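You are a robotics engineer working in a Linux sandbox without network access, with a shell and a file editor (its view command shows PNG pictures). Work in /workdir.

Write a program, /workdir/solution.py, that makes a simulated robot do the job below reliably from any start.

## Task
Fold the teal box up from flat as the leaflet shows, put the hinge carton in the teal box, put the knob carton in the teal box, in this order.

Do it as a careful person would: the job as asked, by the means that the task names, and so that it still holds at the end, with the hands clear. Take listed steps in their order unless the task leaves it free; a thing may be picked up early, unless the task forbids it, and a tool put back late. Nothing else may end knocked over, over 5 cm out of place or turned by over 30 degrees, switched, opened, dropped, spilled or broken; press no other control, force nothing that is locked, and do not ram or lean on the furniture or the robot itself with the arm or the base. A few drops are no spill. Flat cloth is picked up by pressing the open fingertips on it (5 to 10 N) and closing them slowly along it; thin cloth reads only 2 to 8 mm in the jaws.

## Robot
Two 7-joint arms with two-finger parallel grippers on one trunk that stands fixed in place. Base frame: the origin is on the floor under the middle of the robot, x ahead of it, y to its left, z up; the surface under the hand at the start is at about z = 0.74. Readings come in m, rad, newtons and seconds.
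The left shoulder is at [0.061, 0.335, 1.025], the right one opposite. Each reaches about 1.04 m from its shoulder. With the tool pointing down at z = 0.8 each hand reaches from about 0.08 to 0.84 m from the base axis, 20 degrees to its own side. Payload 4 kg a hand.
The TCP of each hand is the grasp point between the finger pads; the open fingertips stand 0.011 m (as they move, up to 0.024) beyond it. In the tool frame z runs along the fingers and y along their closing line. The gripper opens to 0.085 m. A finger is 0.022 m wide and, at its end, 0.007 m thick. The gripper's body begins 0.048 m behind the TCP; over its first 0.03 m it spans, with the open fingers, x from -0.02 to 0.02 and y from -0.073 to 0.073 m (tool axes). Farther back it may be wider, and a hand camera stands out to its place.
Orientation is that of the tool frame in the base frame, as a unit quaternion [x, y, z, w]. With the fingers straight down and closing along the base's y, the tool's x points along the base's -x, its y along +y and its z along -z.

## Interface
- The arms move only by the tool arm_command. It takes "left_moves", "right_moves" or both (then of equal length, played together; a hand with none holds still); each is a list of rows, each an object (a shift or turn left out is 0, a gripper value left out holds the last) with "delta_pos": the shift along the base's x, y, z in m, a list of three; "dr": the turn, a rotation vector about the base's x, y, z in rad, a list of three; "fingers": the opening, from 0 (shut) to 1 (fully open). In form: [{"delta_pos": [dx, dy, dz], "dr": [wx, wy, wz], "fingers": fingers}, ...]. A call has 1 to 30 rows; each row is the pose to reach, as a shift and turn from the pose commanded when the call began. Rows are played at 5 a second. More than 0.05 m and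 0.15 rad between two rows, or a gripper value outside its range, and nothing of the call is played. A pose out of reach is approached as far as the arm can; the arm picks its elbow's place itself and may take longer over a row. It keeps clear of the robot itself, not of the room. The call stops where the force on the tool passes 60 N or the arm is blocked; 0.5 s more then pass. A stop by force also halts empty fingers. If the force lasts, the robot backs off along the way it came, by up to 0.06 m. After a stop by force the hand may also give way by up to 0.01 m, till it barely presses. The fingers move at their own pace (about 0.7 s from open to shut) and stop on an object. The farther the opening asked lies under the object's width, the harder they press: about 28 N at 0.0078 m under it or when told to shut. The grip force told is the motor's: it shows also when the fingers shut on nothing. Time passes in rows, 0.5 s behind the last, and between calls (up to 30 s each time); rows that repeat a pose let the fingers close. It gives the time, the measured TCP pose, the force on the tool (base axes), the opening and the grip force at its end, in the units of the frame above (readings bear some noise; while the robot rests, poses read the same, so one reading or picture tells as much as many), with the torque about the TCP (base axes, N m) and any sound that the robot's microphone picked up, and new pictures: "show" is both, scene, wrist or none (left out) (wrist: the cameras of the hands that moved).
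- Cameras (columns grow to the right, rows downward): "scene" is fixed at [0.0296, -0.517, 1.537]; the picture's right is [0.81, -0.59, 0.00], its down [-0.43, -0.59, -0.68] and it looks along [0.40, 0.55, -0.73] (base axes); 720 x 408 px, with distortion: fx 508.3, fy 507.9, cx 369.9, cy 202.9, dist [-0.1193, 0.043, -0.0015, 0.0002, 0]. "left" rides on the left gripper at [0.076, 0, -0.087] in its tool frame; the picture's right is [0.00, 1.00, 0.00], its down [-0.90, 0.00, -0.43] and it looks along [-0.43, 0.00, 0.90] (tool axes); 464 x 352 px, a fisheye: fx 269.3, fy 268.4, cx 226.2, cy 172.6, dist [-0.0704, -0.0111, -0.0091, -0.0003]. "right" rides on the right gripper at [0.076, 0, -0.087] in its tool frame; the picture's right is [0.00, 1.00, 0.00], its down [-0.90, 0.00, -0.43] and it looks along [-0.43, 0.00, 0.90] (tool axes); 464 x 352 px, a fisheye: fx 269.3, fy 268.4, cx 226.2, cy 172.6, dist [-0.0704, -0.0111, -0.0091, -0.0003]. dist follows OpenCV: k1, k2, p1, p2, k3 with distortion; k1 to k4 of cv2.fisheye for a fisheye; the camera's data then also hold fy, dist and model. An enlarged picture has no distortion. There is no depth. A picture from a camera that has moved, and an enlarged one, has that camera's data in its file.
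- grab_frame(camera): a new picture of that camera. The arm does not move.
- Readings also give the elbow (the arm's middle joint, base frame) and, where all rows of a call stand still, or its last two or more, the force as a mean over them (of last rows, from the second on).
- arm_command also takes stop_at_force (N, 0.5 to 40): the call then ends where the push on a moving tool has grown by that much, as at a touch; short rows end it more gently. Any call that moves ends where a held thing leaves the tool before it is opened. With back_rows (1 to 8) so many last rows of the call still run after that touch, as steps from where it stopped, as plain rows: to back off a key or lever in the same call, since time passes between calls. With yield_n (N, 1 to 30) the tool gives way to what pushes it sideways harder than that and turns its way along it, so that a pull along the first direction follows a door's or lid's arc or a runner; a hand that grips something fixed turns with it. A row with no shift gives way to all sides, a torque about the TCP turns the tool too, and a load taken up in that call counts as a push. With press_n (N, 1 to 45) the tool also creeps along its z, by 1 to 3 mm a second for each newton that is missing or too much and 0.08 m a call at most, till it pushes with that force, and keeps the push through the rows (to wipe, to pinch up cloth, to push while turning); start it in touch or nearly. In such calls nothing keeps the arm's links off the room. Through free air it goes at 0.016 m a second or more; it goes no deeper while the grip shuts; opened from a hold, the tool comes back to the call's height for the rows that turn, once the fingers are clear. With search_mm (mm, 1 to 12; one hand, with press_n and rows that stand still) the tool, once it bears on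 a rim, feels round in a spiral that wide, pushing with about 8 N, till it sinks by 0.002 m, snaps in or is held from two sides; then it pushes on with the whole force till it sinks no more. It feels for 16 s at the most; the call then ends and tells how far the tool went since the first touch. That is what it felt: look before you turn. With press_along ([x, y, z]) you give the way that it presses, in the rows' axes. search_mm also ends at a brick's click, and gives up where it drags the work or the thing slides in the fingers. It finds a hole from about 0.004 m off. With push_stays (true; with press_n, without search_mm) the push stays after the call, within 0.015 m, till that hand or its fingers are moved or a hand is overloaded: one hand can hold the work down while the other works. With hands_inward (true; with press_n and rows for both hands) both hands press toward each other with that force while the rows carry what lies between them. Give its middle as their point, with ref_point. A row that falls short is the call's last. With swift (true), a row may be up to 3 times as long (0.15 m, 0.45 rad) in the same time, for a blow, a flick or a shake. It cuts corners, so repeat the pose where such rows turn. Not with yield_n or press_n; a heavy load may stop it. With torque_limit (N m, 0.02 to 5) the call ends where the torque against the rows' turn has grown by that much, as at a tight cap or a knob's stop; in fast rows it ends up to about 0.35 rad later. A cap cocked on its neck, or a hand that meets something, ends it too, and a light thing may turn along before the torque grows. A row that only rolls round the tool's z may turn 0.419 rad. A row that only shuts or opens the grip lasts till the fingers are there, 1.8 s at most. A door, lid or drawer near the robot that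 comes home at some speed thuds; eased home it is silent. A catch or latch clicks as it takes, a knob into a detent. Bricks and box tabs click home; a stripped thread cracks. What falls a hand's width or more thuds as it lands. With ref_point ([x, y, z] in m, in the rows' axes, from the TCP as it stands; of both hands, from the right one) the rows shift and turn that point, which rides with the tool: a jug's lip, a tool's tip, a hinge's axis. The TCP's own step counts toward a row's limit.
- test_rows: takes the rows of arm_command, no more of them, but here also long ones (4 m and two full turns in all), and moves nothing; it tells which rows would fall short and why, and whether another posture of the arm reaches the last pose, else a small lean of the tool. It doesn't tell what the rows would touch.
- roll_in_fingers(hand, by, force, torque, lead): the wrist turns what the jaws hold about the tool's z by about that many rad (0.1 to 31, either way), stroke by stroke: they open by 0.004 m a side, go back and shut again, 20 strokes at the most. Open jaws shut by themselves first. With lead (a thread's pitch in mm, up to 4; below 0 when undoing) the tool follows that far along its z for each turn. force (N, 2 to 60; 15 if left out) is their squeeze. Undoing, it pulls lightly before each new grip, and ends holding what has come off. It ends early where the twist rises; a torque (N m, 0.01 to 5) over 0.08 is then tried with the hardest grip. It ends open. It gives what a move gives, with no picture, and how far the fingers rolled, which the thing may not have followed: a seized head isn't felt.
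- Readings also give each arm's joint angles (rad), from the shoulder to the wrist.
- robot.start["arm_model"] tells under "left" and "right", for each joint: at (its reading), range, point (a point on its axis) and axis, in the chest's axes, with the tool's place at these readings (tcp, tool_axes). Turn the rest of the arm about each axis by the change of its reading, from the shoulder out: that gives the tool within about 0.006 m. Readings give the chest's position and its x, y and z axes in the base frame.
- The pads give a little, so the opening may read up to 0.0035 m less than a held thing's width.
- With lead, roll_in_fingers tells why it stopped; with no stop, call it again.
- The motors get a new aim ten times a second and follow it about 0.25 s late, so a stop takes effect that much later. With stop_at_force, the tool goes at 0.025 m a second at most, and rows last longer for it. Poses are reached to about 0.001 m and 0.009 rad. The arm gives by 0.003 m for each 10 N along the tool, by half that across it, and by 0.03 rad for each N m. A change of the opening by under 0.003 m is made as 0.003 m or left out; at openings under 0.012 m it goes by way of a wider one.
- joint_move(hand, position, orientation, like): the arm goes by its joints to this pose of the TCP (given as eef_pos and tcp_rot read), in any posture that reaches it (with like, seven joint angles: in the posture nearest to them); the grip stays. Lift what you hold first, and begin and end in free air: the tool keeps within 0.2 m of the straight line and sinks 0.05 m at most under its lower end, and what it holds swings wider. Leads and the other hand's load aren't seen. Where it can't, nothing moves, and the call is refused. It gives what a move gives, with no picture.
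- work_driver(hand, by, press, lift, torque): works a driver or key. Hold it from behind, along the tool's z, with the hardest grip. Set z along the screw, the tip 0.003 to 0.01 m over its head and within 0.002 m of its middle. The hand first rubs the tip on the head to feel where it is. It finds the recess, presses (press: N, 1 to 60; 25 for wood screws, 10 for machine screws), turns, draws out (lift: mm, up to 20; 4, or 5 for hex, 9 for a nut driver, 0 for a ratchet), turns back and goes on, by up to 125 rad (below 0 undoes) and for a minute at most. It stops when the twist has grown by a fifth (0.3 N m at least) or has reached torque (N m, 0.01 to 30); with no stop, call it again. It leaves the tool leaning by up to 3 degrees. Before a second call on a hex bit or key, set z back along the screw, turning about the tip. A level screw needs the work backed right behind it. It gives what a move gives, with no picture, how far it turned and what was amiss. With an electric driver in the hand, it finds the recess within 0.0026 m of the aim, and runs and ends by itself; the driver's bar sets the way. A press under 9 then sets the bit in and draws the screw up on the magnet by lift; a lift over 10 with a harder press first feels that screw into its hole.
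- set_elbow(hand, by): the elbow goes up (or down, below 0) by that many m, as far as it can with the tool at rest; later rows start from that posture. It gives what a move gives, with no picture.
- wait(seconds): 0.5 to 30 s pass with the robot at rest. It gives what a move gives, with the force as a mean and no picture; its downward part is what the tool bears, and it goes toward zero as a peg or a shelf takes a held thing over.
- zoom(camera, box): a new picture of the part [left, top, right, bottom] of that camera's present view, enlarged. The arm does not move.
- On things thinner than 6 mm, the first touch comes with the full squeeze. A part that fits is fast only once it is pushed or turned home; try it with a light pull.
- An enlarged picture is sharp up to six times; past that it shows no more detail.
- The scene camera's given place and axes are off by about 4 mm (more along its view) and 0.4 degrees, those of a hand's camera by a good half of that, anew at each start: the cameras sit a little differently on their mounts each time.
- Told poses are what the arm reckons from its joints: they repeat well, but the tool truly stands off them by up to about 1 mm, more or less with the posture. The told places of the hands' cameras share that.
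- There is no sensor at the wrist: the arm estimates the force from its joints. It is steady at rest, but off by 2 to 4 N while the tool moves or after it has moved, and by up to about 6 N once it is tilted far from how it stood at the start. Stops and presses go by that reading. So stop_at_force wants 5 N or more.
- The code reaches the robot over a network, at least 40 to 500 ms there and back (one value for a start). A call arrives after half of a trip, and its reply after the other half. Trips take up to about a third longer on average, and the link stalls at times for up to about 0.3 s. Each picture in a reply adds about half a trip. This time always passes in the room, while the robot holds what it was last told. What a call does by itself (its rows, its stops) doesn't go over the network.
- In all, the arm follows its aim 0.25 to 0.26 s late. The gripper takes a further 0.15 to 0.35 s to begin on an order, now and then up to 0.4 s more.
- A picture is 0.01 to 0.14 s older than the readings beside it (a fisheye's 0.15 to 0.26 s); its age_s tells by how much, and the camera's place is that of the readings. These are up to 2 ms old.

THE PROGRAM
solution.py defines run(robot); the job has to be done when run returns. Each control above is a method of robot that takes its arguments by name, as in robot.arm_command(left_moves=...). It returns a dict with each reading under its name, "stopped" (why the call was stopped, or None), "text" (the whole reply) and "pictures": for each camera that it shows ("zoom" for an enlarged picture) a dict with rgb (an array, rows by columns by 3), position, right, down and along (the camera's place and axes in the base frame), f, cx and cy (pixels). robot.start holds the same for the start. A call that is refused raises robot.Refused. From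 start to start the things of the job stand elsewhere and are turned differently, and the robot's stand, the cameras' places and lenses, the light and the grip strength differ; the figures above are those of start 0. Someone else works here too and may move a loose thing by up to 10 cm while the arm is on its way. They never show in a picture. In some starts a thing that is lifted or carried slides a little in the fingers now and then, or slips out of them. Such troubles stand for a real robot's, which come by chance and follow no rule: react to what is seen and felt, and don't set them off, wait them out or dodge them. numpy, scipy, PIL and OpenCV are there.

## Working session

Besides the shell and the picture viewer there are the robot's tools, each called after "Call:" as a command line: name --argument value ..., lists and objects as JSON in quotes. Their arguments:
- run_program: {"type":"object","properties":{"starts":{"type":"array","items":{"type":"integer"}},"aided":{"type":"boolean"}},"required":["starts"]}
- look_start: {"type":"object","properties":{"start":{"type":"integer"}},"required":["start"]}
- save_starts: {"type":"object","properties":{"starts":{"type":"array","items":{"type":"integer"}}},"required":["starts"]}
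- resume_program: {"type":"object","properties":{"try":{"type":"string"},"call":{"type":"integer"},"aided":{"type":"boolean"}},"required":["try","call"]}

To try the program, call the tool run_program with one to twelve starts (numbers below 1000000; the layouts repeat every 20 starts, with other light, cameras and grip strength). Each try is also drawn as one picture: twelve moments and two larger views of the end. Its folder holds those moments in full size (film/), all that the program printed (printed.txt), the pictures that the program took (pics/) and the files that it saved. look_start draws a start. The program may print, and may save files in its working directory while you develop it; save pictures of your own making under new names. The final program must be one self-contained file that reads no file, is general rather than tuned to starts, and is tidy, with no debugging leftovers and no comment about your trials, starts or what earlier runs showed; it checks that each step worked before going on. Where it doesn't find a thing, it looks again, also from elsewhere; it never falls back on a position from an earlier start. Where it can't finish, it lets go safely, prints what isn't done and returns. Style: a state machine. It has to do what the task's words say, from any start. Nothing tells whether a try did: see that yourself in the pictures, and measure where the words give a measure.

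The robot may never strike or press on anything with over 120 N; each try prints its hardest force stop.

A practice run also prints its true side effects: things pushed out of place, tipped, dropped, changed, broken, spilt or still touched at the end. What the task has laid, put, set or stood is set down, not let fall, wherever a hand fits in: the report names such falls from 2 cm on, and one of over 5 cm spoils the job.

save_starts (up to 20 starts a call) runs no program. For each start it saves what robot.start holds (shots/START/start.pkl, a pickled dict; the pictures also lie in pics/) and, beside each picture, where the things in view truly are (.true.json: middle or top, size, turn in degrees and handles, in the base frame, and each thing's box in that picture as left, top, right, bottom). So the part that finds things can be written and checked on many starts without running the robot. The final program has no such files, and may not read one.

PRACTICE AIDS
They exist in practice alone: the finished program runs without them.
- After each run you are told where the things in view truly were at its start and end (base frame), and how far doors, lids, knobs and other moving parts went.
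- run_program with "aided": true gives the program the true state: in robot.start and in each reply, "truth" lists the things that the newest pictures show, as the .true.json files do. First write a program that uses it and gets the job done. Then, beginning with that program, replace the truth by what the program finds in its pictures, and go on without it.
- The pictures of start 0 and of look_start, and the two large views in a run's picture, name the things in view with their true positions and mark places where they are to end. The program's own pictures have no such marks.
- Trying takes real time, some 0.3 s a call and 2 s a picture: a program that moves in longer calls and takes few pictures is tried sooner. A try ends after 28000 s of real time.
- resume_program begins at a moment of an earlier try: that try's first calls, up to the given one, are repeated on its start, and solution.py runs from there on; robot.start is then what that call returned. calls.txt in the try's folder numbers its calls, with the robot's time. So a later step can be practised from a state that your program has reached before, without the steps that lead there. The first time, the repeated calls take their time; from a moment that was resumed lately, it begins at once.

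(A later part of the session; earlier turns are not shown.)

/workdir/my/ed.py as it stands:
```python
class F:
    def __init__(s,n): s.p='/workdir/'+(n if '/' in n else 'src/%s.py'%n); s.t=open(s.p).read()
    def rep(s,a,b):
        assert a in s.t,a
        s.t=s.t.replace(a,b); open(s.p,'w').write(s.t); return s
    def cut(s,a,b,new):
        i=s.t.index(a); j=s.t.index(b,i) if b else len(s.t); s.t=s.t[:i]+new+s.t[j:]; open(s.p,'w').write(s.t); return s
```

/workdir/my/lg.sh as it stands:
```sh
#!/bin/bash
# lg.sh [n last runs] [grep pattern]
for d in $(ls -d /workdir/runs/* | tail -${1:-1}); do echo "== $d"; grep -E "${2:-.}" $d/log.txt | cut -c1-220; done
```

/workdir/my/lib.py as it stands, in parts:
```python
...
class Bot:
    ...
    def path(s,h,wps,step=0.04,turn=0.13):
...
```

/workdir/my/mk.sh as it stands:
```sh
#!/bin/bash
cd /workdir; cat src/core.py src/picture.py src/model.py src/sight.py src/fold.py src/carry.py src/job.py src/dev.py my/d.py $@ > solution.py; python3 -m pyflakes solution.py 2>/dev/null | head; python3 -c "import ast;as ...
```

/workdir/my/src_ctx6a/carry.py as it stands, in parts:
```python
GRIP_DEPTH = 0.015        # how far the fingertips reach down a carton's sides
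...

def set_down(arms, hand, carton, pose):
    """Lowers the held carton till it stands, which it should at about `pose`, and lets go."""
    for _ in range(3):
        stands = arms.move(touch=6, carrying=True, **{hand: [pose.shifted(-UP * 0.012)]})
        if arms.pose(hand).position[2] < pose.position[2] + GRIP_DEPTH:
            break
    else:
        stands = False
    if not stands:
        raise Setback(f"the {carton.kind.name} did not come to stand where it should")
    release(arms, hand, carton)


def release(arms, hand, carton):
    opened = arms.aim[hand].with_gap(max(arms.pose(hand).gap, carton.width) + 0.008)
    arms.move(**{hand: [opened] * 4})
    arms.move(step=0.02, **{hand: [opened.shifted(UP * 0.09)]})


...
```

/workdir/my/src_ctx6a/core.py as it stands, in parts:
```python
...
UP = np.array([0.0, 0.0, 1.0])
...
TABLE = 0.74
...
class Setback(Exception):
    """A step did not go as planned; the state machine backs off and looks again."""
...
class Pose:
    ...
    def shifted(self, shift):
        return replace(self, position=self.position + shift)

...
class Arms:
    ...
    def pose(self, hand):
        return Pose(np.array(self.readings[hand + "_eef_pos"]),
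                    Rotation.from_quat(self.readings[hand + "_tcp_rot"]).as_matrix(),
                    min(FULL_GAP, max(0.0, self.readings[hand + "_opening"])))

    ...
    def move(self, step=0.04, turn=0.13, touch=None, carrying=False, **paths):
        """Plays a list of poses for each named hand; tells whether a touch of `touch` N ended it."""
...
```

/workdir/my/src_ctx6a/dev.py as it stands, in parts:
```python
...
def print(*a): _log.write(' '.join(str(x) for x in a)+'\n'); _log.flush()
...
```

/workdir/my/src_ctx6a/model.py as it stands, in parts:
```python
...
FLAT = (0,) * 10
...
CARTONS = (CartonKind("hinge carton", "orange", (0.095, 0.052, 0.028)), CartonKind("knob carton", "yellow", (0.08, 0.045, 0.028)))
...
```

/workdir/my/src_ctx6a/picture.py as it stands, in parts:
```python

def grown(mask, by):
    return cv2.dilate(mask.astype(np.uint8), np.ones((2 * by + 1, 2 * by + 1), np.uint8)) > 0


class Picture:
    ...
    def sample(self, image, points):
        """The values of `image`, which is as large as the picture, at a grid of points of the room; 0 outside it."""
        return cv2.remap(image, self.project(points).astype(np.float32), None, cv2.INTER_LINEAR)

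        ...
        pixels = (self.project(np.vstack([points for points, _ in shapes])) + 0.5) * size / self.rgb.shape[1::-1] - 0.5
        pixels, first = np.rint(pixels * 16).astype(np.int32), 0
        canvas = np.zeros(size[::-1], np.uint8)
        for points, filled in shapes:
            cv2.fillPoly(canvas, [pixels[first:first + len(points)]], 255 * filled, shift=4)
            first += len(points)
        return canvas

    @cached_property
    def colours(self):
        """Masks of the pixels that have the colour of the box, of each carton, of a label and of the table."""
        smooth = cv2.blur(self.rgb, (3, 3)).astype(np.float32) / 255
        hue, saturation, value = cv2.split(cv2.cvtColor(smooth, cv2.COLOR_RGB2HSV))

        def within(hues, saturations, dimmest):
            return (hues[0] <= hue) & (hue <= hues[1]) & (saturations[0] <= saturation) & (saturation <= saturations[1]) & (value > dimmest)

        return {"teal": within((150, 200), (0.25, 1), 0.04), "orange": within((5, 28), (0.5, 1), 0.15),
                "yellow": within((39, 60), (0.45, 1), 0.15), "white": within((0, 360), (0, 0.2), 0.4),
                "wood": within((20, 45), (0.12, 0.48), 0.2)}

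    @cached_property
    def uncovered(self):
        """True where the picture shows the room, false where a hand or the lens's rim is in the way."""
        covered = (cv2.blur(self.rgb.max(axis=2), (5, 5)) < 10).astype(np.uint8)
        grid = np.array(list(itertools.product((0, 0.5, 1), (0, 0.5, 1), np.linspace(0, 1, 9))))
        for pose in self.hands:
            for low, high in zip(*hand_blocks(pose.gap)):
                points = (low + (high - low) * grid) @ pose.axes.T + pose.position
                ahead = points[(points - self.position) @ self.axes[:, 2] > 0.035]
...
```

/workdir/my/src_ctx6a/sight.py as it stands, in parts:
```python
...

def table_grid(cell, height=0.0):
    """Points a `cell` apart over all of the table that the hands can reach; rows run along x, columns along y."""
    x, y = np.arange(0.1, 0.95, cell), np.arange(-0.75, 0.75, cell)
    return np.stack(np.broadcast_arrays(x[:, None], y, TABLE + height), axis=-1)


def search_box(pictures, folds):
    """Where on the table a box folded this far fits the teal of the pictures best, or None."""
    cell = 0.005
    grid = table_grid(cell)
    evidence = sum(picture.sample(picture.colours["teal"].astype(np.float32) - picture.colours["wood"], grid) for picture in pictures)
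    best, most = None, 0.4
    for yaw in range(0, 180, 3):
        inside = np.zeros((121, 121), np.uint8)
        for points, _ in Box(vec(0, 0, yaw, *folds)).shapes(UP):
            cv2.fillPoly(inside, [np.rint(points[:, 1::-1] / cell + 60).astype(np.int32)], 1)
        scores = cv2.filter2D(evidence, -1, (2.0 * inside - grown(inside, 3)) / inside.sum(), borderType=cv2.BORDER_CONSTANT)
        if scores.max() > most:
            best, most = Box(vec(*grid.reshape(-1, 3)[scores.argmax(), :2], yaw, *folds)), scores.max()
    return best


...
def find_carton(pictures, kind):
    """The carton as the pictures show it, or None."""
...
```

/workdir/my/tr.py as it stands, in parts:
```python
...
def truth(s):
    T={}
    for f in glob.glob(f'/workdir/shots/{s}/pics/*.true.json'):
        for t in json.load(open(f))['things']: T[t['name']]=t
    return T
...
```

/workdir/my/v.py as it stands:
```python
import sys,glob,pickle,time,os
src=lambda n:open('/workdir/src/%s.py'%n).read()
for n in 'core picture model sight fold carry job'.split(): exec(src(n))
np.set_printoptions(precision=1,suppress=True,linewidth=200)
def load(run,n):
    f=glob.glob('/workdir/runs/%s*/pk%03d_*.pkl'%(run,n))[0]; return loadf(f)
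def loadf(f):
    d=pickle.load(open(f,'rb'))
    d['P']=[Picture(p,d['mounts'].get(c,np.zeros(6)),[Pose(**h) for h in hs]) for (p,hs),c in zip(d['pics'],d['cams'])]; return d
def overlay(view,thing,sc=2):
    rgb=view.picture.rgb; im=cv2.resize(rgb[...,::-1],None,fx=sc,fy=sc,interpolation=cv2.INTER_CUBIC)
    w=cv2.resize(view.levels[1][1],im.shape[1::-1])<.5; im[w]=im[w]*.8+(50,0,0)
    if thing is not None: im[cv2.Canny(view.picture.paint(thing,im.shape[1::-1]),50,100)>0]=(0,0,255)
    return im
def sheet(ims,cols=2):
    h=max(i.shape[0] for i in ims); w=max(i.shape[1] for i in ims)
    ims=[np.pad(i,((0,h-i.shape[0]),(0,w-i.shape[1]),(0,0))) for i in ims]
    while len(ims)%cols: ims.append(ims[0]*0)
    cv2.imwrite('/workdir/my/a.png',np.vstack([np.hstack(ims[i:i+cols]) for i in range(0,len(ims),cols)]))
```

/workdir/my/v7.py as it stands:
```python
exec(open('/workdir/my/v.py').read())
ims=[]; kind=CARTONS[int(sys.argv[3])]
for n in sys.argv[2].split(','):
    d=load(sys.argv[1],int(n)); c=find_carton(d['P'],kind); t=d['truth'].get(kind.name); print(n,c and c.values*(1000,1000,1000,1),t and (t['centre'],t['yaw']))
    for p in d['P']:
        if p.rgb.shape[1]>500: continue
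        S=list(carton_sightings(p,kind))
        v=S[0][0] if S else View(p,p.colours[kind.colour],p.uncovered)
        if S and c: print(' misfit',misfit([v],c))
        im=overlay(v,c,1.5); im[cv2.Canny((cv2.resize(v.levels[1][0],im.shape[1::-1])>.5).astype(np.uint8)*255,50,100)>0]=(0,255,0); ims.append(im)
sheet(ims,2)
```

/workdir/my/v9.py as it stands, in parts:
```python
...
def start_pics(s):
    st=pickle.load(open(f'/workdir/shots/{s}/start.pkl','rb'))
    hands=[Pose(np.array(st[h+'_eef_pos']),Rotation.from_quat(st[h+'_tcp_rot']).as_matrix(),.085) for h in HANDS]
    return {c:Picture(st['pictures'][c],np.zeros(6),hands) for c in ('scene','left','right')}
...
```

```bash
cd /workdir && python3 - <<'EOF'
import sys; sys.path.insert(0,'my')
from ed import F
p=F('picture')
p.cut("    @cached_property\n    def colours","    @cached_property\n    def uncovered",'''    @cached_property
    def balanced(self):
        """The picture, smoothed, with its colour cast taken out by the known colour of the bare table."""
        smooth, grid = cv2.blur(self.rgb, (3, 3)).astype(np.float32) / 255, table_grid(0.01)[20:-20, 30:-30]
        bare = self.uncovered & coloured(smooth, (15, 55), (0.1, 0.55), 0.2)
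        samples = self.sample(smooth, grid)[self.sample(bare.astype(np.float32), grid) > 0.99]
        return smooth * TABLE_COLOUR / np.median(samples / samples[:, :1], axis=0) if len(samples) > 50 else smooth

    @cached_property
    def colours(self):
        """Masks of the pixels that have the colour of the box, of each carton, of a label and of the table."""
        return {name: np.any([coloured(self.balanced, *limits) for limits in ranges], axis=0) for name, ranges in COLOURS.items()}

''')
p.rep('''def grown(mask, by):''','''TABLE_COLOUR = np.float32([1.0, 0.84, 0.66])
COLOURS = {                # ranges of hue and of saturation, and the least brightness
    "teal": [((150, 200), (0.25, 1), 0.04)],
    "orange": [((5, 27), (0.48, 1), 0.15)],
    "yellow": [((38, 60), (0.44, 1), 0.15), ((31, 38), (0.6, 1), 0.15)],
    "white": [((0, 360), (0, 0.2), 0.4)],
    "wood": [((20, 45), (0.12, 0.48), 0.2)],
}


def coloured(rgb, hues, saturations, dimmest):
    hsv = cv2.cvtColor(rgb, cv2.COLOR_RGB2HSV)
    return cv2.inRange(hsv, (hues[0], saturations[0], dimmest), (hues[1], saturations[1], 2.0)) > 0


def table_grid(cell, height=0.0):
    """Points a `cell` apart over all of the table that the hands can reach; rows run along x, columns along y."""
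    x, y = np.arange(0.1, 0.95, cell), np.arange(-0.75, 0.75, cell)
    return np.stack(np.broadcast_arrays(x[:, None], y, TABLE + height), axis=-1)


def grown(mask, by):''')
s=F('sight'); s.cut("def table_grid(","def search_box","")
c=F('carry')
c.cut("def set_down(","def release",'''def set_down(arms, hand, carton, pose):
    """Lowers the held carton till two touches at one height show that it stands, at about `pose`, and lets go."""
    last = math.inf
    for _ in range(5):
        if not arms.move(touch=6, carrying=True, **{hand: [pose.shifted(-UP * 0.015)]}):
            break
        height = arms.pose(hand).position[2] - pose.position[2]
        if last - height < 0.002 and height < GRIP_DEPTH:
            return release(arms, hand, carton)
        last = height
    raise Setback(f"the {carton.kind.name} did not come to stand where it should")


''')
EOF
cat > my/v10.py <<'EOF'
exec(open('/workdir/my/v9.py').read().split("if __name__")[0])
from multiprocessing import Pool
def one(s):
    T=truth(s); P=list(start_pics(s).values()); out='%d'%s; bad=False
    b=search_box(P,FLAT); t=T['teal box']
    e=np.linalg.norm(b.origin[:2]-t['centre'][:2])*1000 if b else 999; bad|=e>12; out+=' box %.0f'%e
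    for kind in CARTONS:
        c=find_carton(P,kind); t=T.get(kind.name)
        e=np.linalg.norm(c.origin[:2]-t['centre'][:2])*1000 if c and t else -1; bad|=(e>12 or e<0 or c.size!=kind.size); out+=' %s %.0f %s'%(kind.name[0],e,'' if c is None or c.size==kind.size else c.size)+('' if t else 'noT')
    return out if bad else None
with Pool(os.cpu_count()) as p: print(*[r for r in p.map(one,range(60)) if r],sep='\n')
EOF
nproc; time python3 my/v10.py; python3 my/v7.py 061_start4 346,349 1
```

```text
2
49 box 12 h 16  k 5 
346 [ 377.4 -332.6  740.2 -137. ] ([0.379, -0.332, 0.754], -47.0)
 misfit 0.0
349 [ 377.2 -332.3  740.3 -137.2] ([0.379, -0.332, 0.754], -47.0)
 misfit 0.0
real	0m56.394s
user	1m41.475s
sys	0m4.098s
```

```bash
cd /workdir && my/mk.sh && cat > my/sm.sh <<'EOF'
#!/bin/bash
# summary of last n runs
/workdir/my/lg.sh ${1:-1} 'Could|Gave|EXC|MAKE|CLEAR|pinch|press|locate|carton#|reach|blocked|thud|passed|folded|FIND|see#' | python3 -c "
import sys,re
for l in sys.stdin:
    l=l.rstrip()
    if l.startswith('=='): print('\n'+l[17:],end=' '); continue
    if 'see#' in l:
        m=float(re.search(r' m(\S+)',l).group(1)); v=[abs(float(x)) for x in re.search(r'\[(.*?)\]',l).group(1).split()]
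        bad=[x for x in re.findall(r'(-?\d+)/(-?\d+)',l) if abs(int(x[0])-int(x[1]))>9 and x[1]!='90' and x[1]!='0']
        if m>.012 or (max(v[:2])>3.5 and max(v)<50 and 'see#1'+l.split('#')[1][1:2]+' ' not in l) or bad: print('\n',l,end=' ')
        continue
    if 'carton#' in l:
        v=re.search(r'\[(.*?)\]',l)
        if v is None or '(' in l or max(abs(float(x)) for x in v.group(1).split())>(4 if ' 1 [' in l else 12): print('\n',l,end=' ')
        continue
    if 'pinch' in l: print('p'+l[6:],end=' '); continue
    if '> press' in l: print('g'+l.split()[3][-1],'F'+l.split()[6],end=' '); continue
    if 'locate' in l:
        if float(l.split()[-1])>5: print(l.strip(),end=' ')
        continue
    if 'folded' in l: print('DONE',end=' '); continue
    if l.startswith('#0 FIND'): continue
    print('\n',l[:200],end=' ')
print()
"
EOF
chmod +x my/sm.sh
```

```text
(no output)
```

Call:
run_program --starts '[102,103,105,106,107,108]' --aided true

```text
start 102: the program ran to its end; ended at 738 s after 375 calls; force stops 0; side effects: none; picture: runs/064_start102/film.png
truly, at the start (base frame, m): teal box middle [0.441, 0.123, 0.741], turned 83.0 degrees; hinge carton middle [0.36, 0.434, 0.754], turned 170.0 degrees; teal box inside top [0.437, 0.123, 0.743], turned 83.0 degrees; knob carton middle [0.429, -0.258, 0.754], turned -113.0 degrees; teal box left front ear middle [0.521, -0.023, 0.741], turned to 0.0 degrees (shut 90.0, open 0.0); teal box right wall top middle [0.462, 0.297, 0.741], turned to 0.0 degrees (shut 90.0, open 0.0); teal box right inner wall middle [0.466, 0.331, 0.741], turned to 0.0 degrees (shut 90.0, open 0.0); teal box left inner wall middle [0.416, -0.085, 0.741], turned to 0.0 degrees (shut 90.0,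 open 0.0); teal box right outer wall middle [0.458, 0.262, 0.741], turned to 0.0 degrees (shut 90.0, open 0.0); teal box left wall top middle [0.42, -0.051, 0.741], turned to 0.0 degrees (shut 90.0, open 0.0); teal box left outer wall middle [0.424, -0.016, 0.741], turned to 0.0 degrees (shut 90.0, open 0.0); teal box right back ear middle [0.361, 0.268, 0.741], turned to 0.0 degrees (shut 90.0, open 0.0); teal box right front ear middle [0.553, 0.245, 0.741], turned to 0.0 degrees (shut 90.0, open 0.0); leaflet middle [0.717, 0.064, 0.873], turned -100.0 degrees; teal box front wall middle [0.539, 0.111, 0.741], turned to 0.0 degrees (shut 90.0, open 0.0); teal box back wall middle [0.344, 0.135, 0.741], turned to 0.0 degrees (shut 90.0, open 0.0)
truly, at the end (base frame, m): teal box middle [0.439, 0.123, 0.741], turned 84.0 degrees; hinge carton middle [0.439, 0.164, 0.757], turned -96.0 degrees; teal box inside top [0.435, 0.124, 0.743], turned 84.0 degrees; knob carton middle [0.435, 0.085, 0.757], turned -96.0 degrees; teal box right wall top middle [0.45, 0.228, 0.804], turned to 91.2 degrees (shut 90.0, open 0.0); teal box left wall top middle [0.428, 0.019, 0.804], turned to 92.7 degrees (shut 90.0, open 0.0); teal box right outer wall middle [0.45, 0.231, 0.773], turned to 89.6 degrees (shut 90.0, open 0.0); teal box left outer wall middle [0.428, 0.016, 0.773], turned to 89.6 degrees (shut 90.0, open 0.0); teal box right inner wall middle [0.45, 0.224, 0.773], turned to 88.1 degrees (shut 90.0, open 0.0); teal box left inner wall middle [0.428, 0.023, 0.773], turned to 86.6 degrees (shut 90.0, open 0.0); teal box right front ear middle [0.487, 0.224, 0.772], turned to 89.6 degrees (shut 90.0, open 0.0); teal box left front ear middle [0.465, 0.015, 0.772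], turned to 89.6 degrees (shut 90.0, open 0.0); teal box back wall middle [0.373, 0.13, 0.773], turned to 90.6 degrees (shut 90.0, open 0.0); teal box front wall middle [0.505, 0.116, 0.773], turned to 89.4 degrees (shut 90.0, open 0.0); leaflet middle [0.717, 0.064, 0.873], turned -100.0 degrees
truly, parts that move: teal box left front ear turns from 90 (shut) to 0 (open) degrees: 0 at the start, -14.8 to 155.2 on the way, 89.6 at the end; teal box right wall top turns from 90 (shut) to 0 (open) degrees: 0 at the start, 0 to 92.4 on the way, 91.2 at the end; teal box right inner wall turns from 90 (shut) to 0 (open) degrees: 0 at the start, 0 to 127.9 on the way, 88.1 at the end; teal box left inner wall turns from 90 (shut) to 0 (open) degrees: 0 at the start, 0 to 129.9 on the way, 86.6 at the end; teal box right outer wall turns from 90 (shut) to 0 (open) degrees: 0 at the start, 0 to 90.6 on the way, 89.6 at the end; teal box left wall top turns from 90 (shut) to 0 (open) degrees: 0 at the start, 0 to 93.9 on the way, 92.7 at the end; teal box left outer wall turns from 90 (shut) to 0 (open) degrees: 0 at the start, 0 to 90.5 on the way, 89.6 at the end; teal box right back ear turns from 90 (shut) to 0 (open) degrees: 0 at the start, -23.6 to 154.8 on the way, 89.6 at the end

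start 103: the program ran to its end; ended at 735 s after 382 calls; force stops 0; side effects: none; picture: runs/064_start103/film.png
truly, at the start (base frame, m): teal box middle [0.482, -0.005, 0.741], turned 119.0 degrees; hinge carton middle [0.605, 0.299, 0.754], turned -170.0 degrees; teal box inside top [0.479, -0.007, 0.743], turned 119.0 degrees; knob carton middle [0.38, -0.31, 0.754], turned -123.0 degrees; teal box right front ear middle [0.502, 0.16, 0.741], turned to 0.0 degrees (shut 90.0, open 0.0); teal box right inner wall middle [0.381, 0.178, 0.741], turned to 0.0 degrees (shut 90.0, open 0.0); teal box right wall top middle [0.398, 0.148, 0.741], turned to 0.0 degrees (shut 90.0, open 0.0); teal box right outer wall middle [0.414, 0.117, 0.741], turned to 0.0 degrees (shut 90.0, open 0.0); teal box left back ear middle [0.463, -0.17, 0.741], turned to 0.0 degrees (shut 90.0, open 0.0); teal box front wall middle [0.568, 0.042, 0.741], turned to 0.0 degrees (shut 90.0, open 0.0); teal box back wall middle [0.396, -0.053, 0.741], turned to 0.0 degrees (shut 90.0, open 0.0); teal box left outer wall middle [0.55, -0.128, 0.741], turned to 0.0 degrees (shut 90.0, open 0.0); teal box left wall top middle [0.567, -0.158, 0.741], turned to 0.0 degrees (shut 90.0, open 0.0); teal box right back ear middle [0.332, 0.066, 0.741], turned to 0.0 degrees (shut 90.0, open 0.0); teal box left inner wall middle [0.584, -0.188, 0.741], turned to 0.0 degrees (shut 90.0, open 0.0); teal box left front ear middle [0.632, -0.076, 0.741], turned to 0.0 degrees (shut 90.0, open 0.0)
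truly, at the end (base frame, m): teal box middle [0.484, -0.008, 0.741], turned 121.0 degrees; hinge carton middle [0.461, 0.024, 0.757], turned -59.0 degrees; teal box inside top [0.48, -0.01, 0.743], turned 121.0 degrees; knob carton middle [0.502, -0.044, 0.757], turned -59.0 degrees; teal box left wall top middle [0.538, -0.099, 0.805], turned to 85.0 degrees (shut 90.0, open 0.0); teal box right wall top middle [0.43, 0.082, 0.805], turned to 88.7 degrees (shut 90.0, open 0.0); teal box left outer wall middle [0.539, -0.102, 0.773], turned to 89.6 degrees (shut 90.0, open 0.0); teal box right outer wall middle [0.428, 0.085, 0.773], turned to 89.6 degrees (shut 90.0, open 0.0); teal box left inner wall middle [0.536, -0.096, 0.774], turned to 94.3 degrees (shut 90.0, open 0.0); teal box right inner wall middle [0.432, 0.079, 0.774], turned to 90.6 degrees (shut 90.0, open 0.0); teal box right front ear middle [0.462, 0.101, 0.772], turned to 89.6 degrees (shut 90.0, open 0.0); teal box left front ear middle [0.569, -0.08, 0.772], turned to 89.6 degrees (shut 90.0, open 0.0); teal box back wall middle [0.427, -0.043, 0.773], turned to 89.8 degrees (shut 90.0, open 0.0); teal box front wall middle [0.541, 0.026, 0.773], turned to 89.3 degrees (shut 90.0, open 0.0); leaflet middle [0.795, 0.015, 0.873], turned -102.0 degrees
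truly, parts that move: teal box right front ear turns from 90 (shut) to 0 (open) degrees: 0 at the start, -14.3 to 155.1 on the way, 89.6 at the end; teal box right inner wall turns from 90 (shut) to 0 (open) degrees: 0 at the start, 0 to 131.6 on the way, 90.6 at the end; teal box right wall top turns from 90 (shut) to 0 (open) degrees: 0 at the start, -0.3 to 90 on the way, 88.7 at the end; teal box right outer wall turns from 90 (shut) to 0 (open) degrees: 0 at the start, 0 to 90.6 on the way, 89.6 at the end; teal box left back ear turns from 90 (shut) to 0 (open) degrees: 0 at the start, -18.9 to 155 on the way, 89.6 at the end; teal box front wall turns from 90 (shut) to 0 (open) degrees: 0 at the start, 0 to 141.7 on the way, 89.3 at the end; teal box back wall turns from 90 (shut) to 0 (open) degrees: 0 at the start, 0 to 143.2 on the way, 89.8 at the end; teal box left outer wall turns from 90 (shut) to 0 (open) degrees: 0 at the start, 0 to 90.5 on the way, 89.6 at the end

start 105: the program ran to its end; ended at 742 s after 404 calls; force stops 0; side effects: none; picture: runs/064_start105/film.png
truly, at the start (base frame, m): teal box middle [0.443, 0.008, 0.741], turned -99.0 degrees; hinge carton middle [0.459, 0.326, 0.754], turned -61.0 degrees; teal box inside top [0.447, 0.008, 0.743], turned -99.0 degrees; knob carton middle [0.48, -0.314, 0.754], turned 126.0 degrees; teal box right back ear middle [0.517, -0.14, 0.741], turned to 0.0 degrees (shut 90.0, open 0.0); teal box left inner wall middle [0.476, 0.215, 0.741], turned to 0.0 degrees (shut 90.0, open 0.0); teal box left wall top middle [0.471, 0.181, 0.741], turned to 0.0 degrees (shut 90.0, open 0.0); teal box right wall top middle [0.415, -0.164, 0.741], turned to 0.0 degrees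 (shut 90.0, open 0.0); teal box left outer wall middle [0.465, 0.147, 0.741], turned to 0.0 degrees (shut 90.0, open 0.0); teal box right inner wall middle [0.409, -0.198, 0.741], turned to 0.0 degrees (shut 90.0, open 0.0); teal box right outer wall middle [0.421, -0.13, 0.741], turned to 0.0 degrees (shut 90.0, open 0.0); teal box left back ear middle [0.56, 0.126, 0.741], turned to 0.0 degrees (shut 90.0, open 0.0); teal box left front ear middle [0.369, 0.157, 0.741], turned to 0.0 degrees (shut 90.0, open 0.0); teal box back wall middle [0.54, -0.007, 0.741], turned to 0.0 degrees (shut 90.0, open 0.0); teal box right front ear middle [0.326, -0.109, 0.741], turned to 0.0 degrees (shut 90.0, open 0.0); leaflet middle [0.739, 0.031, 0.873], turned -94.0 degrees
truly, at the end (base frame, m): teal box middle [0.455, 0.011, 0.741], turned -99.0 degrees; hinge carton middle [0.458, 0.052, 0.757], turned 81.0 degrees; teal box inside top [0.459, 0.011, 0.743], turned -99.0 degrees; knob carton middle [0.446, -0.028, 0.757], turned 81.0 degrees; teal box left wall top middle [0.471, 0.115, 0.805], turned to 80.1 degrees (shut 90.0, open 0.0); teal box right wall top middle [0.438, -0.093, 0.804], turned to 90.8 degrees (shut 90.0, open 0.0); teal box left outer wall middle [0.472, 0.118, 0.773], turned to 89.6 degrees (shut 90.0, open 0.0); teal box left inner wall middle [0.471, 0.111, 0.775], turned to 99.2 degrees (shut 90.0, open 0.0); teal box right outer wall middle [0.437, -0.096, 0.773], turned to 89.6 degrees (shut 90.0, open 0.0); teal box right inner wall middle [0.438, -0.089, 0.773], turned to 88.6 degrees (shut 90.0, open 0.0); teal box left back ear middle [0.508, 0.109, 0.772], turned to 89.6 degrees (shut 90.0, open 0.0); teal box right back ear middle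 [0.474, -0.098, 0.772], turned to 89.6 degrees (shut 90.0, open 0.0); teal box front wall middle [0.389, 0.022, 0.773], turned to 89.3 degrees (shut 90.0, open 0.0); teal box back wall middle [0.521, 0.001, 0.773], turned to 89.3 degrees (shut 90.0, open 0.0); leaflet middle [0.739, 0.031, 0.873], turned -94.0 degrees
truly, parts that move: teal box right back ear turns from 90 (shut) to 0 (open) degrees: 0 at the start, -16.7 to 154.8 on the way, 89.6 at the end; teal box left inner wall turns from 90 (shut) to 0 (open) degrees: 0 at the start, 0 to 130.4 on the way, 99.2 at the end; teal box left wall top turns from 90 (shut) to 0 (open) degrees: 0 at the start, 0 to 81.3 on the way, 80.1 at the end; teal box right wall top turns from 90 (shut) to 0 (open) degrees: 0 at the start, -0.4 to 92 on the way, 90.8 at the end; teal box left outer wall turns from 90 (shut) to 0 (open) degrees: 0 at the start, 0 to 91.9 on the way, 89.6 at the end; teal box right inner wall turns from 90 (shut) to 0 (open) degrees: 0 at the start, 0 to 130.8 on the way, 88.6 at the end; teal box right outer wall turns from 90 (shut) to 0 (open) degrees: 0 at the start, 0 to 90.5 on the way, 89.6 at the end; teal box left back ear turns from 90 (shut) to 0 (open) degrees: 0 at the start, -16.7 to 158.3 on the way, 89.6 at the end

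start 106: the program ran to its end; ended at 851 s after 464 calls; force stops 0; side effects: none; picture: runs/064_start106/film.png
truly, at the start (base frame, m): teal box middle [0.562, 0.113, 0.741], turned -119.0 degrees; hinge carton middle [0.572, 0.388, 0.754], turned -83.0 degrees; teal box inside top [0.565, 0.112, 0.743], turned -119.0 degrees; knob carton middle [0.686, -0.31, 0.754], turned 40.0 degrees; teal box left front ear middle [0.542, 0.278, 0.741], turned to 0.0 degrees (shut 90.0, open 0.0); teal box right inner wall middle [0.46, -0.069, 0.741], turned to 0.0 degrees (shut 90.0, open 0.0); teal box right back ear middle [0.581, -0.051, 0.741], turned to 0.0 degrees (shut 90.0, open 0.0); teal box right wall top middle [0.477, -0.039, 0.741], turned to 0.0 degrees (shut 90.0, open 0.0); teal box left wall top middle [0.646, 0.266, 0.741], turned to 0.0 degrees (shut 90.0, open 0.0); teal box right outer wall middle [0.494, -0.009, 0.741], turned to 0.0 degrees (shut 90.0, open 0.0); teal box left outer wall middle [0.63, 0.236, 0.741], turned to 0.0 degrees (shut 90.0, open 0.0); teal box left inner wall middle [0.663, 0.296, 0.741], turned to 0.0 degrees (shut 90.0, open 0.0); teal box front wall middle [0.476, 0.161, 0.741], turned to 0.0 degrees (shut 90.0, open 0.0); teal box right front ear middle [0.412, 0.042, 0.741], turned to 0.0 degrees (shut 90.0, open 0.0); teal box left back ear middle [0.712, 0.184, 0.741], turned to 0.0 degrees (shut 90.0, open 0.0); teal box back wall middle [0.647, 0.066, 0.741], turned to 0.0 degrees (shut 90.0, open 0.0)
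truly, at the end (base frame, m): teal box middle [0.559, 0.122, 0.741], turned -119.0 degrees; hinge carton middle [0.573, 0.158, 0.757], turned -119.0 degrees; teal box inside top [0.562, 0.12, 0.743], turned -119.0 degrees; knob carton middle [0.538, 0.087, 0.757], turned 61.0 degrees; teal box left wall top middle [0.61, 0.213, 0.804], turned to 90.8 degrees (shut 90.0, open 0.0); teal box right wall top middle [0.507, 0.03, 0.805], turned to 84.3 degrees (shut 90.0, open 0.0); teal box left outer wall middle [0.612, 0.216, 0.773], turned to 89.6 degrees (shut 90.0, open 0.0); teal box left inner wall middle [0.608, 0.21, 0.773], turned to 88.6 degrees (shut 90.0, open 0.0); teal box right outer wall middle [0.506, 0.027, 0.773], turned to 89.6 degrees (shut 90.0, open 0.0); teal box right inner wall middle [0.509, 0.033, 0.774], turned to 95.0 degrees (shut 90.0, open 0.0); teal box left back ear middle [0.642, 0.195, 0.772], turned to 89.6 degrees (shut 90.0, open 0.0); teal box right back ear middle [0.539, 0.012, 0.772], turned to 89.6 degrees (shut 90.0, open 0.0); teal box front wall middle [0.5, 0.154, 0.773], turned to 89.3 degrees (shut 90.0, open 0.0); teal box back wall middle [0.617, 0.089, 0.773], turned to 89.3 degrees (shut 90.0, open 0.0); leaflet middle [0.856, 0.092, 0.873], turned -90.0 degrees
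truly, parts that move: teal box left front ear turns from 90 (shut) to 0 (open) degrees: 0 at the start, -22 to 156.1 on the way, 89.6 at the end; teal box right inner wall turns from 90 (shut) to 0 (open) degrees: 0 at the start, 0 to 130.5 on the way, 95 at the end; teal box right back ear turns from 90 (shut) to 0 (open) degrees: 0 at the start, -13.4 to 155.1 on the way, 89.6 at the end; teal box right wall top turns from 90 (shut) to 0 (open) degrees: 0 at the start, 0 to 85.5 on the way, 84.3 at the end; teal box left wall top turns from 90 (shut) to 0 (open) degrees: 0 at the start, 0 to 92 on the way, 90.8 at the end; teal box right outer wall turns from 90 (shut) to 0 (open) degrees: 0 at the start, 0 to 90.5 on the way, 89.6 at the end; teal box left outer wall turns from 90 (shut) to 0 (open) degrees: 0 at the start, 0 to 91 on the way, 89.6 at the end; teal box left inner wall turns from 90 (shut) to 0 (open) degrees: 0 at the start, 0 to 131.4 on the way, 88.6 at the end

start 107: the program ran to its end; ended at 699 s after 383 calls; force stops 0; side effects: none; picture: runs/064_start107/film.png
truly, at the start (base frame, m): teal box middle [0.575, -0.023, 0.741], turned 64.0 degrees; hinge carton middle [0.582, 0.307, 0.754], turned -123.0 degrees; teal box inside top [0.572, -0.021, 0.743], turned 64.0 degrees; knob carton middle [0.457, -0.455, 0.754], turned 162.0 degrees; teal box right back ear middle [0.547, 0.14, 0.741], turned to 0.0 degrees (shut 90.0, open 0.0); teal box left inner wall middle [0.484, -0.211, 0.741], turned to 0.0 degrees (shut 90.0, open 0.0); teal box left wall top middle [0.499, -0.18, 0.741], turned to 0.0 degrees (shut 90.0, open 0.0); teal box left outer wall middle [0.514, -0.149, 0.741], turned to 0.0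 degrees (shut 90.0, open 0.0); teal box left front ear middle [0.604, -0.187, 0.741], turned to 0.0 degrees (shut 90.0, open 0.0); teal box right outer wall middle [0.636, 0.103, 0.741], turned to 0.0 degrees (shut 90.0, open 0.0); teal box right wall top middle [0.651, 0.134, 0.741], turned to 0.0 degrees (shut 90.0, open 0.0); teal box left back ear middle [0.429, -0.102, 0.741], turned to 0.0 degrees (shut 90.0, open 0.0); teal box right inner wall middle [0.666, 0.165, 0.741], turned to 0.0 degrees (shut 90.0, open 0.0); teal box back wall middle [0.487, 0.02, 0.741], turned to 0.0 degrees (shut 90.0, open 0.0); teal box front wall middle [0.664, -0.066, 0.741], turned to 0.0 degrees (shut 90.0, open 0.0); teal box right front ear middle [0.721, 0.056, 0.741], turned to 0.0 degrees (shut 90.0, open 0.0)
truly, at the end (base frame, m): teal box middle [0.569, -0.022, 0.741], turned 63.0 degrees; hinge carton middle [0.584, 0.016, 0.757], turned -117.0 degrees; teal box inside top [0.565, -0.02, 0.743], turned 63.0 degrees; knob carton middle [0.55, -0.056, 0.757], turned 62.0 degrees; teal box left wall top middle [0.521, -0.115, 0.804], turned to 90.6 degrees (shut 90.0, open 0.0); teal box right wall top middle [0.617, 0.072, 0.805], turned to 87.4 degrees (shut 90.0, open 0.0); teal box left outer wall middle [0.519, -0.118, 0.773], turned to 89.6 degrees (shut 90.0, open 0.0); teal box right outer wall middle [0.619, 0.075, 0.773], turned to 89.6 degrees (shut 90.0, open 0.0); teal box left inner wall middle [0.522, -0.112, 0.773], turned to 88.7 degrees (shut 90.0, open 0.0); teal box right inner wall middle [0.616, 0.069, 0.774], turned to 92.0 degrees (shut 90.0, open 0.0); teal box left front ear middle [0.553, -0.132, 0.772], turned to 89.6 degrees (shut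 90.0, open 0.0); teal box right front ear middle [0.65, 0.055, 0.772], turned to 89.6 degrees (shut 90.0, open 0.0); teal box back wall middle [0.51, 0.009, 0.773], turned to 90.6 degrees (shut 90.0, open 0.0); teal box front wall middle [0.628, -0.052, 0.773], turned to 89.4 degrees (shut 90.0, open 0.0); leaflet middle [0.859, -0.151, 0.873], turned -104.0 degrees
truly, parts that move: teal box right back ear turns from 90 (shut) to 0 (open) degrees: 0 at the start, -17.8 to 155.5 on the way, 89.6 at the end; teal box left inner wall turns from 90 (shut) to 0 (open) degrees: 0 at the start, 0 to 132 on the way, 88.7 at the end; teal box left wall top turns from 90 (shut) to 0 (open) degrees: 0 at the start, 0 to 91.8 on the way, 90.6 at the end; teal box left outer wall turns from 90 (shut) to 0 (open) degrees: 0 at the start, 0 to 90.5 on the way, 89.6 at the end; teal box left front ear turns from 90 (shut) to 0 (open) degrees: 0 at the start, -16.9 to 153.4 on the way, 89.6 at the end; teal box right outer wall turns from 90 (shut) to 0 (open) degrees: 0 at the start, 0 to 91.1 on the way, 89.6 at the end; teal box right wall top turns from 90 (shut) to 0 (open) degrees: 0 at the start, 0 to 88.6 on the way, 87.4 at the end; teal box left back ear turns from 90 (shut) to 0 (open) degrees: 0 at the start, -17.8 to 157.8 on the way, 89.6 at the end

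start 108: the program ran to its end; ended at 919 s after 503 calls; force stops 0; side effects: none; picture: runs/064_start108/film.png
truly, at the start (base frame, m): teal box middle [0.563, -0.08, 0.741], turned 83.0 degrees; hinge carton middle [0.414, 0.262, 0.754], turned -96.0 degrees; teal box inside top [0.559, -0.08, 0.743], turned 83.0 degrees; knob carton middle [0.457, -0.374, 0.754], turned 63.0 degrees; teal box left inner wall middle [0.537, -0.288, 0.741], turned to 0.0 degrees (shut 90.0, open 0.0); teal box left wall top middle [0.541, -0.254, 0.741], turned to 0.0 degrees (shut 90.0, open 0.0); teal box left outer wall middle [0.546, -0.219, 0.741], turned to 0.0 degrees (shut 90.0, open 0.0); teal box left front ear middle [0.642, -0.226, 0.741], turned to 0.0 degrees (shut 90.0, open 0.0); teal box left back ear middle [0.45, -0.202, 0.741], turned to 0.0 degrees (shut 90.0, open 0.0); teal box right back ear middle [0.484, 0.066, 0.741], turned to 0.0 degrees (shut 90.0, open 0.0); teal box front wall middle [0.66, -0.092, 0.741], turned to 0.0 degrees (shut 90.0, open 0.0); teal box back wall middle [0.466, -0.068, 0.741], turned to 0.0 degrees (shut 90.0, open 0.0); teal box right outer wall middle [0.58, 0.059, 0.741], turned to 0.0 degrees (shut 90.0, open 0.0); teal box right wall top middle [0.585, 0.093, 0.741], turned to 0.0 degrees (shut 90.0, open 0.0); teal box right inner wall middle [0.589, 0.127, 0.741], turned to 0.0 degrees (shut 90.0, open 0.0); leaflet middle [0.839, -0.132, 0.873], turned -93.0 degrees
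truly, at the end (base frame, m): teal box middle [0.554, -0.077, 0.741], turned 80.0 degrees; hinge carton middle [0.557, -0.037, 0.757], turned -99.0 degrees; teal box inside top [0.55, -0.076, 0.743], turned 80.0 degrees; knob carton middle [0.512, -0.224, 0.754], turned -99.0 degrees; teal box left wall top middle [0.536, -0.181, 0.805], turned to 90.3 degrees (shut 90.0, open 0.0); teal box right wall top middle [0.571, 0.027, 0.805], turned to 88.2 degrees (shut 90.0, open 0.0); teal box left outer wall middle [0.535, -0.184, 0.773], turned to 89.6 degrees (shut 90.0, open 0.0); teal box right outer wall middle [0.572, 0.03, 0.773], turned to 89.6 degrees (shut 90.0, open 0.0); teal box left inner wall middle [0.536, -0.177, 0.773], turned to 89.0 degrees (shut 90.0, open 0.0); teal box right inner wall middle [0.571, 0.023, 0.774], turned to 91.2 degrees (shut 90.0, open 0.0); teal box left front ear middle [0.572, -0.187, 0.772], turned to 89.6 degrees (shut 90.0, open 0.0); teal box right front ear middle [0.608, 0.02, 0.772], turned to 89.6 degrees (shut 90.0, open 0.0); teal box back wall middle [0.488, -0.066, 0.773], turned to 89.4 degrees (shut 90.0, open 0.0); teal box front wall middle [0.619, -0.088, 0.773], turned to 89.4 degrees (shut 90.0, open 0.0); leaflet middle [0.839, -0.132, 0.873], turned -93.0 degrees
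truly, parts that move: teal box left inner wall turns from 90 (shut) to 0 (open) degrees: 0 at the start, 0 to 130.1 on the way, 89 at the end; teal box left wall top turns from 90 (shut) to 0 (open) degrees: 0 at the start, 0 to 91.9 on the way, 90.3 at the end; teal box left outer wall turns from 90 (shut) to 0 (open) degrees: 0 at the start, 0 to 90.5 on the way, 89.6 at the end; teal box left front ear turns from 90 (shut) to 0 (open) degrees: 0 at the start, -15.7 to 154.6 on the way, 89.6 at the end; teal box left back ear turns from 90 (shut) to 0 (open) degrees: 0 at the start, -20.3 to 158.6 on the way, 89.6 at the end; teal box right back ear turns from 90 (shut) to 0 (open) degrees: 0 at the start, -20.3 to 153.5 on the way, 89.6 at the end; teal box front wall turns from 90 (shut) to 0 (open) degrees: 0 at the start, 0 to 142.1 on the way, 89.4 at the end; teal box back wall turns from 90 (shut) to 0 (open) degrees: 0 at the start, 0 to 143.7 on the way, 89.4 at the end
```

```bash
cd /workdir && my/sm.sh 6
```

```text
064_start102 p9.4 g9 F40 p9.4 g9 F43 DONE 
064_start103 
   see#51 m0.017 [1.5 0.1 0.3] 18 1 1 5 1 1 3 -5 1 -2 p9.2 g9 F41 p9.2 g9 F40 g6 F39 DONE 
064_start105 
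 #27 MAKE_ROOM hinge carton p9.1 g9 F39 p9.1 g9 F40 DONE 
064_start106 p9.1 g9 F37 p9.1 g9 F39 g6 F40 
   carton#352 k 3 [ 14.4 -11.8  -0.   -4.2] 
 Could not put the carton in the box: stopped in row 5 (right hand): the held thing left the tool; the commanded pose is now the measured one 
   carton#378 k 3 [ 14.4 -12.1  -0.   -5. ] 
 #397 r:-351,-336,105.2 e0,0,1 F-1,1,2 o40.3  heard: thud stopped in row 24 (right hand): the held thing left the tool; the commanded pose is now the measured one 
 Could not put the carton in the box: stopped in row 24 (right hand): the held thing left the tool; the commanded pose is now the measured one 
   carton#408 k 3 [13.6 -8.9 -0.  -5.9] 
 Could not put the carton in the box: stopped in row 13 (right hand): the held thing left the tool; the commanded pose is now the measured one DONE 
064_start107 p9.2 g9 F36 p9.2 g9 F41 DONE 
064_start108 p9.2 g9 F38 
 #260 MAKE_ROOM knob carton p9.2 g9 F41 
   carton#382 k 3 [ 3.1  5.9  0.7 -3.7] (0.08, 0.028, 0.045) 
 #399 r:-104,8,103.1 e-64,9,-1 F1,1,0 o41.6  heard: thud stopped in row 9 (right hand): the held thing left the tool; the commanded pose is now the measured one 
 Could not put the carton in the box: stopped in row 9 (right hand): the held thing left the tool; the commanded pose is now the measured one 
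 Could not pick a carton up: a finger met something on its way down 
 Could not pick a carton up: a finger met something on its way down 
 Could not pick a carton up: a finger met something on its way down 
 Could not pick a carton up: a finger met something on its way down 
 Gave up trying to pick a carton up. Not done: put the knob carton in the box. 
```

```bash
cd /workdir
for s in 106 108; do echo == $s; sed -n '/FETCH hinge/,$p' runs/064_start$s/log.txt | cut -c1-175 | sed 's/; the commanded.*//'; done
```

```text
== 106
#316 FETCH hinge carton
  carton#320 h 3 [ 1.3  0.3 -0.4 -0.2] 
  carton#327 h 1 [ 1.4 -0.1  0.2 -0.4] 
  carton#330 h 1 [ 1.1 -0.2  0.4 -0.1] 
#333 PACK
#338 l:39,0,16.4 e-1,0,15 F1,-1,-1 o51.7  stopped in row 3 (left hand): the force on the tool changed by as much as was asked
#339 l:39,0,15.9 e0,0,14 F0,-1,-2 o51.7  stopped in row 1 (left hand): the force on the tool changed by as much as was asked
  see#348 m0.000 [-0.8 -0.3 -0.2] 89 91 87 93 97/90 94 91 178 90 177 h[39.  5.  3.]
#348 FETCH knob carton
  carton#352 k 3 [ 14.4 -11.8  -0.   -4.2] 
  carton#360 k 1 [ 0.3 -1.   0.2  0.2] 
  carton#363 k 1 [ 0.5 -1.2  0.3  0.3] 
#366 PACK
#367 r:-315,-322,87.0 e0,1,-17 F0,1,1 o40.7  stopped in row 5 (right hand): the held thing left the tool
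Could not put the carton in the box: stopped in row 5 (right hand): the held thing left the tool
#367 RECOVER
  see#374 m0.000 [-1.3  0.3 -0.3] 88 91 87 93 97/90 94 90 177 90 177 h[39.  5.  4.]
#374 FETCH knob carton
  carton#378 k 3 [ 14.4 -12.1  -0.   -5. ] 
  carton#386 k 1 [ 0.6 -1.8  0.2  0. ] 
  carton#389 k 1 [ 1.2 -1.6 -0.  -0.2] 
  carton#392 k 1 [ 0.7 -1.4  0.2 -0.1] 
#395 PACK
#397 r:-351,-336,105.2 e0,0,1 F-1,1,2 o40.3  heard: thud stopped in row 24 (right hand): the held thing left the tool
Could not put the carton in the box: stopped in row 24 (right hand): the held thing left the tool
#397 RECOVER
  see#404 m0.000 [-1.2  0.2 -0.3] 88 91 87 93 98/90 94 90 177 90 177 h[39.  5.  4.]
#404 FETCH knob carton
  carton#408 k 3 [13.6 -8.9 -0.  -5.9] 
  carton#416 k 1 [ 0.7 -1.3  0.2  0.5] 
  carton#419 k 1 [ 1.3 -1.2  0.2  0.6] 
#422 PACK
#425 r:-167,-139,104.1 e-127,-140,0 F0,1,1 o40.3  stopped in row 13 (right hand): the held thing left the tool
Could not put the carton in the box: stopped in row 13 (right hand): the held thing left the tool
#425 RECOVER
  see#432 m0.000 [-1.3 -0.  -0.2] 88 91 85 93 86 94 91 178 90 177 h[39.  5.  3.]
#432 FETCH knob carton
  carton#436 k 3 [ 4.3 10.1 10.3 -2. ] 
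  carton#443 k 1 [-0.2 -1.1  0.1 -0.3] 
  carton#446 k 1 [-0.8 -1.3  0.3 -0.1] 
#449 PACK
#454 r:-39,1,27.2 e0,1,26 F0,1,1 o44.5  stopped in row 3 (right hand): the force on the tool changed by as much as was asked
#455 r:-40,1,27.1 e0,1,26 F-1,1,2 o44.5  stopped in row 1 (right hand): the force on the tool changed by as much as was asked
The box is folded and both cartons are in it.
  see#464 m0.000 [-1.4  0.2 -0.4] 88 91 86 93 86 95 90 177 90 177 h[39.  5.  4.] k[-38.  -1.   7.]
== 108
#346 FETCH hinge carton
  carton#350 h 3 [ 3.5 -0.   1.3  0.1] 
  carton#357 h 1 [0.7 0.1 0.2 0.1] 
  carton#360 h 1 [ 0.8 -0.   0.4  0.1] 
#363 PACK
#368 l:40,-1,16.2 e0,-1,15 F-1,-1,1 o51.6  stopped in row 3 (left hand): the force on the tool changed by as much as was asked
#369 l:39,-1,16.1 e0,-1,14 F-1,0,2 o51.6  stopped in row 1 (left hand): the force on the tool changed by as much as was asked
  see#378 m0.000 [-1.8  1.   0.3] 88 91 87 92 86 93 92 178 90 177 h[41.  2.  4.]
#378 FETCH knob carton
  carton#382 k 3 [ 3.1  5.9  0.7 -3.7] (0.08, 0.028, 0.045)
  carton#390 k 1 [-1.7  1.5  0.1 -0.9] 
  carton#393 k 1 [-1.8  1.4  0.3 -0.7] 
#396 PACK
#399 r:-104,8,103.1 e-64,9,-1 F1,1,0 o41.6  heard: thud stopped in row 9 (right hand): the held thing left the tool
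Could not put the carton in the box: stopped in row 9 (right hand): the held thing left the tool
#399 RECOVER
  see#407 m0.000 [-2.1  0.2  0.2] 88 91 86 93 86 83/90 91 178 92 177 h[42.  2.  4.]
#407 FETCH knob carton
  carton#411 k 3 [-1.4  1.5  0.1  1.2] 
  carton#418 k 1 [-1.1  0.6  0.2 -0.9] 
  carton#421 k 1 [-1.4  0.4  0.4 -0.6] 
#423 r:-148,15,60.0 e0,0,47 F-1,2,2 o69.2  stopped in row 1 (right hand): the force on the tool changed by as much as was asked
Could not pick a carton up: a finger met something on its way down
#423 RECOVER
  see#430 m0.000 [-2.3  0.6  0.1] 88 91 87 93 86 84/90 92 178 91 178 h[41.  2.  4.]
#430 FETCH knob carton
  carton#434 k 3 [-1.6  1.8  0.1 -0.1] 
  carton#441 k 1 [-1.6  0.7  0.1 -0.4] 
  carton#444 k 1 [-1.4  0.1  0.3 -0.4] 
#446 r:-152,14,60.2 e0,0,47 F-1,1,2 o68.8  stopped in row 1 (right hand): the force on the tool changed by as much as was asked
Could not pick a carton up: a finger met something on its way down
#446 RECOVER
  see#453 m0.000 [-2.4  0.3  0.1] 88 92 85 93 88 85 92 177 92 177 h[41.  2.  4.]
#453 FETCH knob carton
  carton#457 k 3 [-0.9  1.4  0.1 -0.1] 
  carton#464 k 1 [-1.6  0.8  0.2 -0.4] 
  carton#467 k 1 [-1.3  0.1  0.3 -0.4] 
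#469 r:-152,15,60.2 e0,0,47 F0,1,2 o69.2  stopped in row 1 (right hand): the force on the tool changed by as much as was asked
Could not pick a carton up: a finger met something on its way down
#469 RECOVER
  see#476 m0.000 [-2.   0.8  0.1] 89 91 86 93 86 84/90 93 178 91 177 h[41.  2.  4.]
#476 FETCH knob carton
  carton#480 k 3 [-0.9  1.5  0.1 -0.6] 
  carton#487 k 1 [-1.3  0.5  0.1 -0.2] 
  carton#490 k 1 [-1.2  0.7  0.4 -0.5] 
#492 r:-152,15,60.7 e0,0,47 F1,0,1 o69.2  stopped in row 1 (right hand): the force on the tool changed by as much as was asked
Could not pick a carton up: a finger met something on its way down
#492 RECOVER
  see#499 m0.000 [-2.3  1.   0. ] 88 92 85 93 86 84/90 91 178 91 178 h[41.  2.  4.]
#499 GIVE_UP FETCH
Gave up trying to pick a carton up. Not done: put the knob carton in the box.
#499 RECOVER
```

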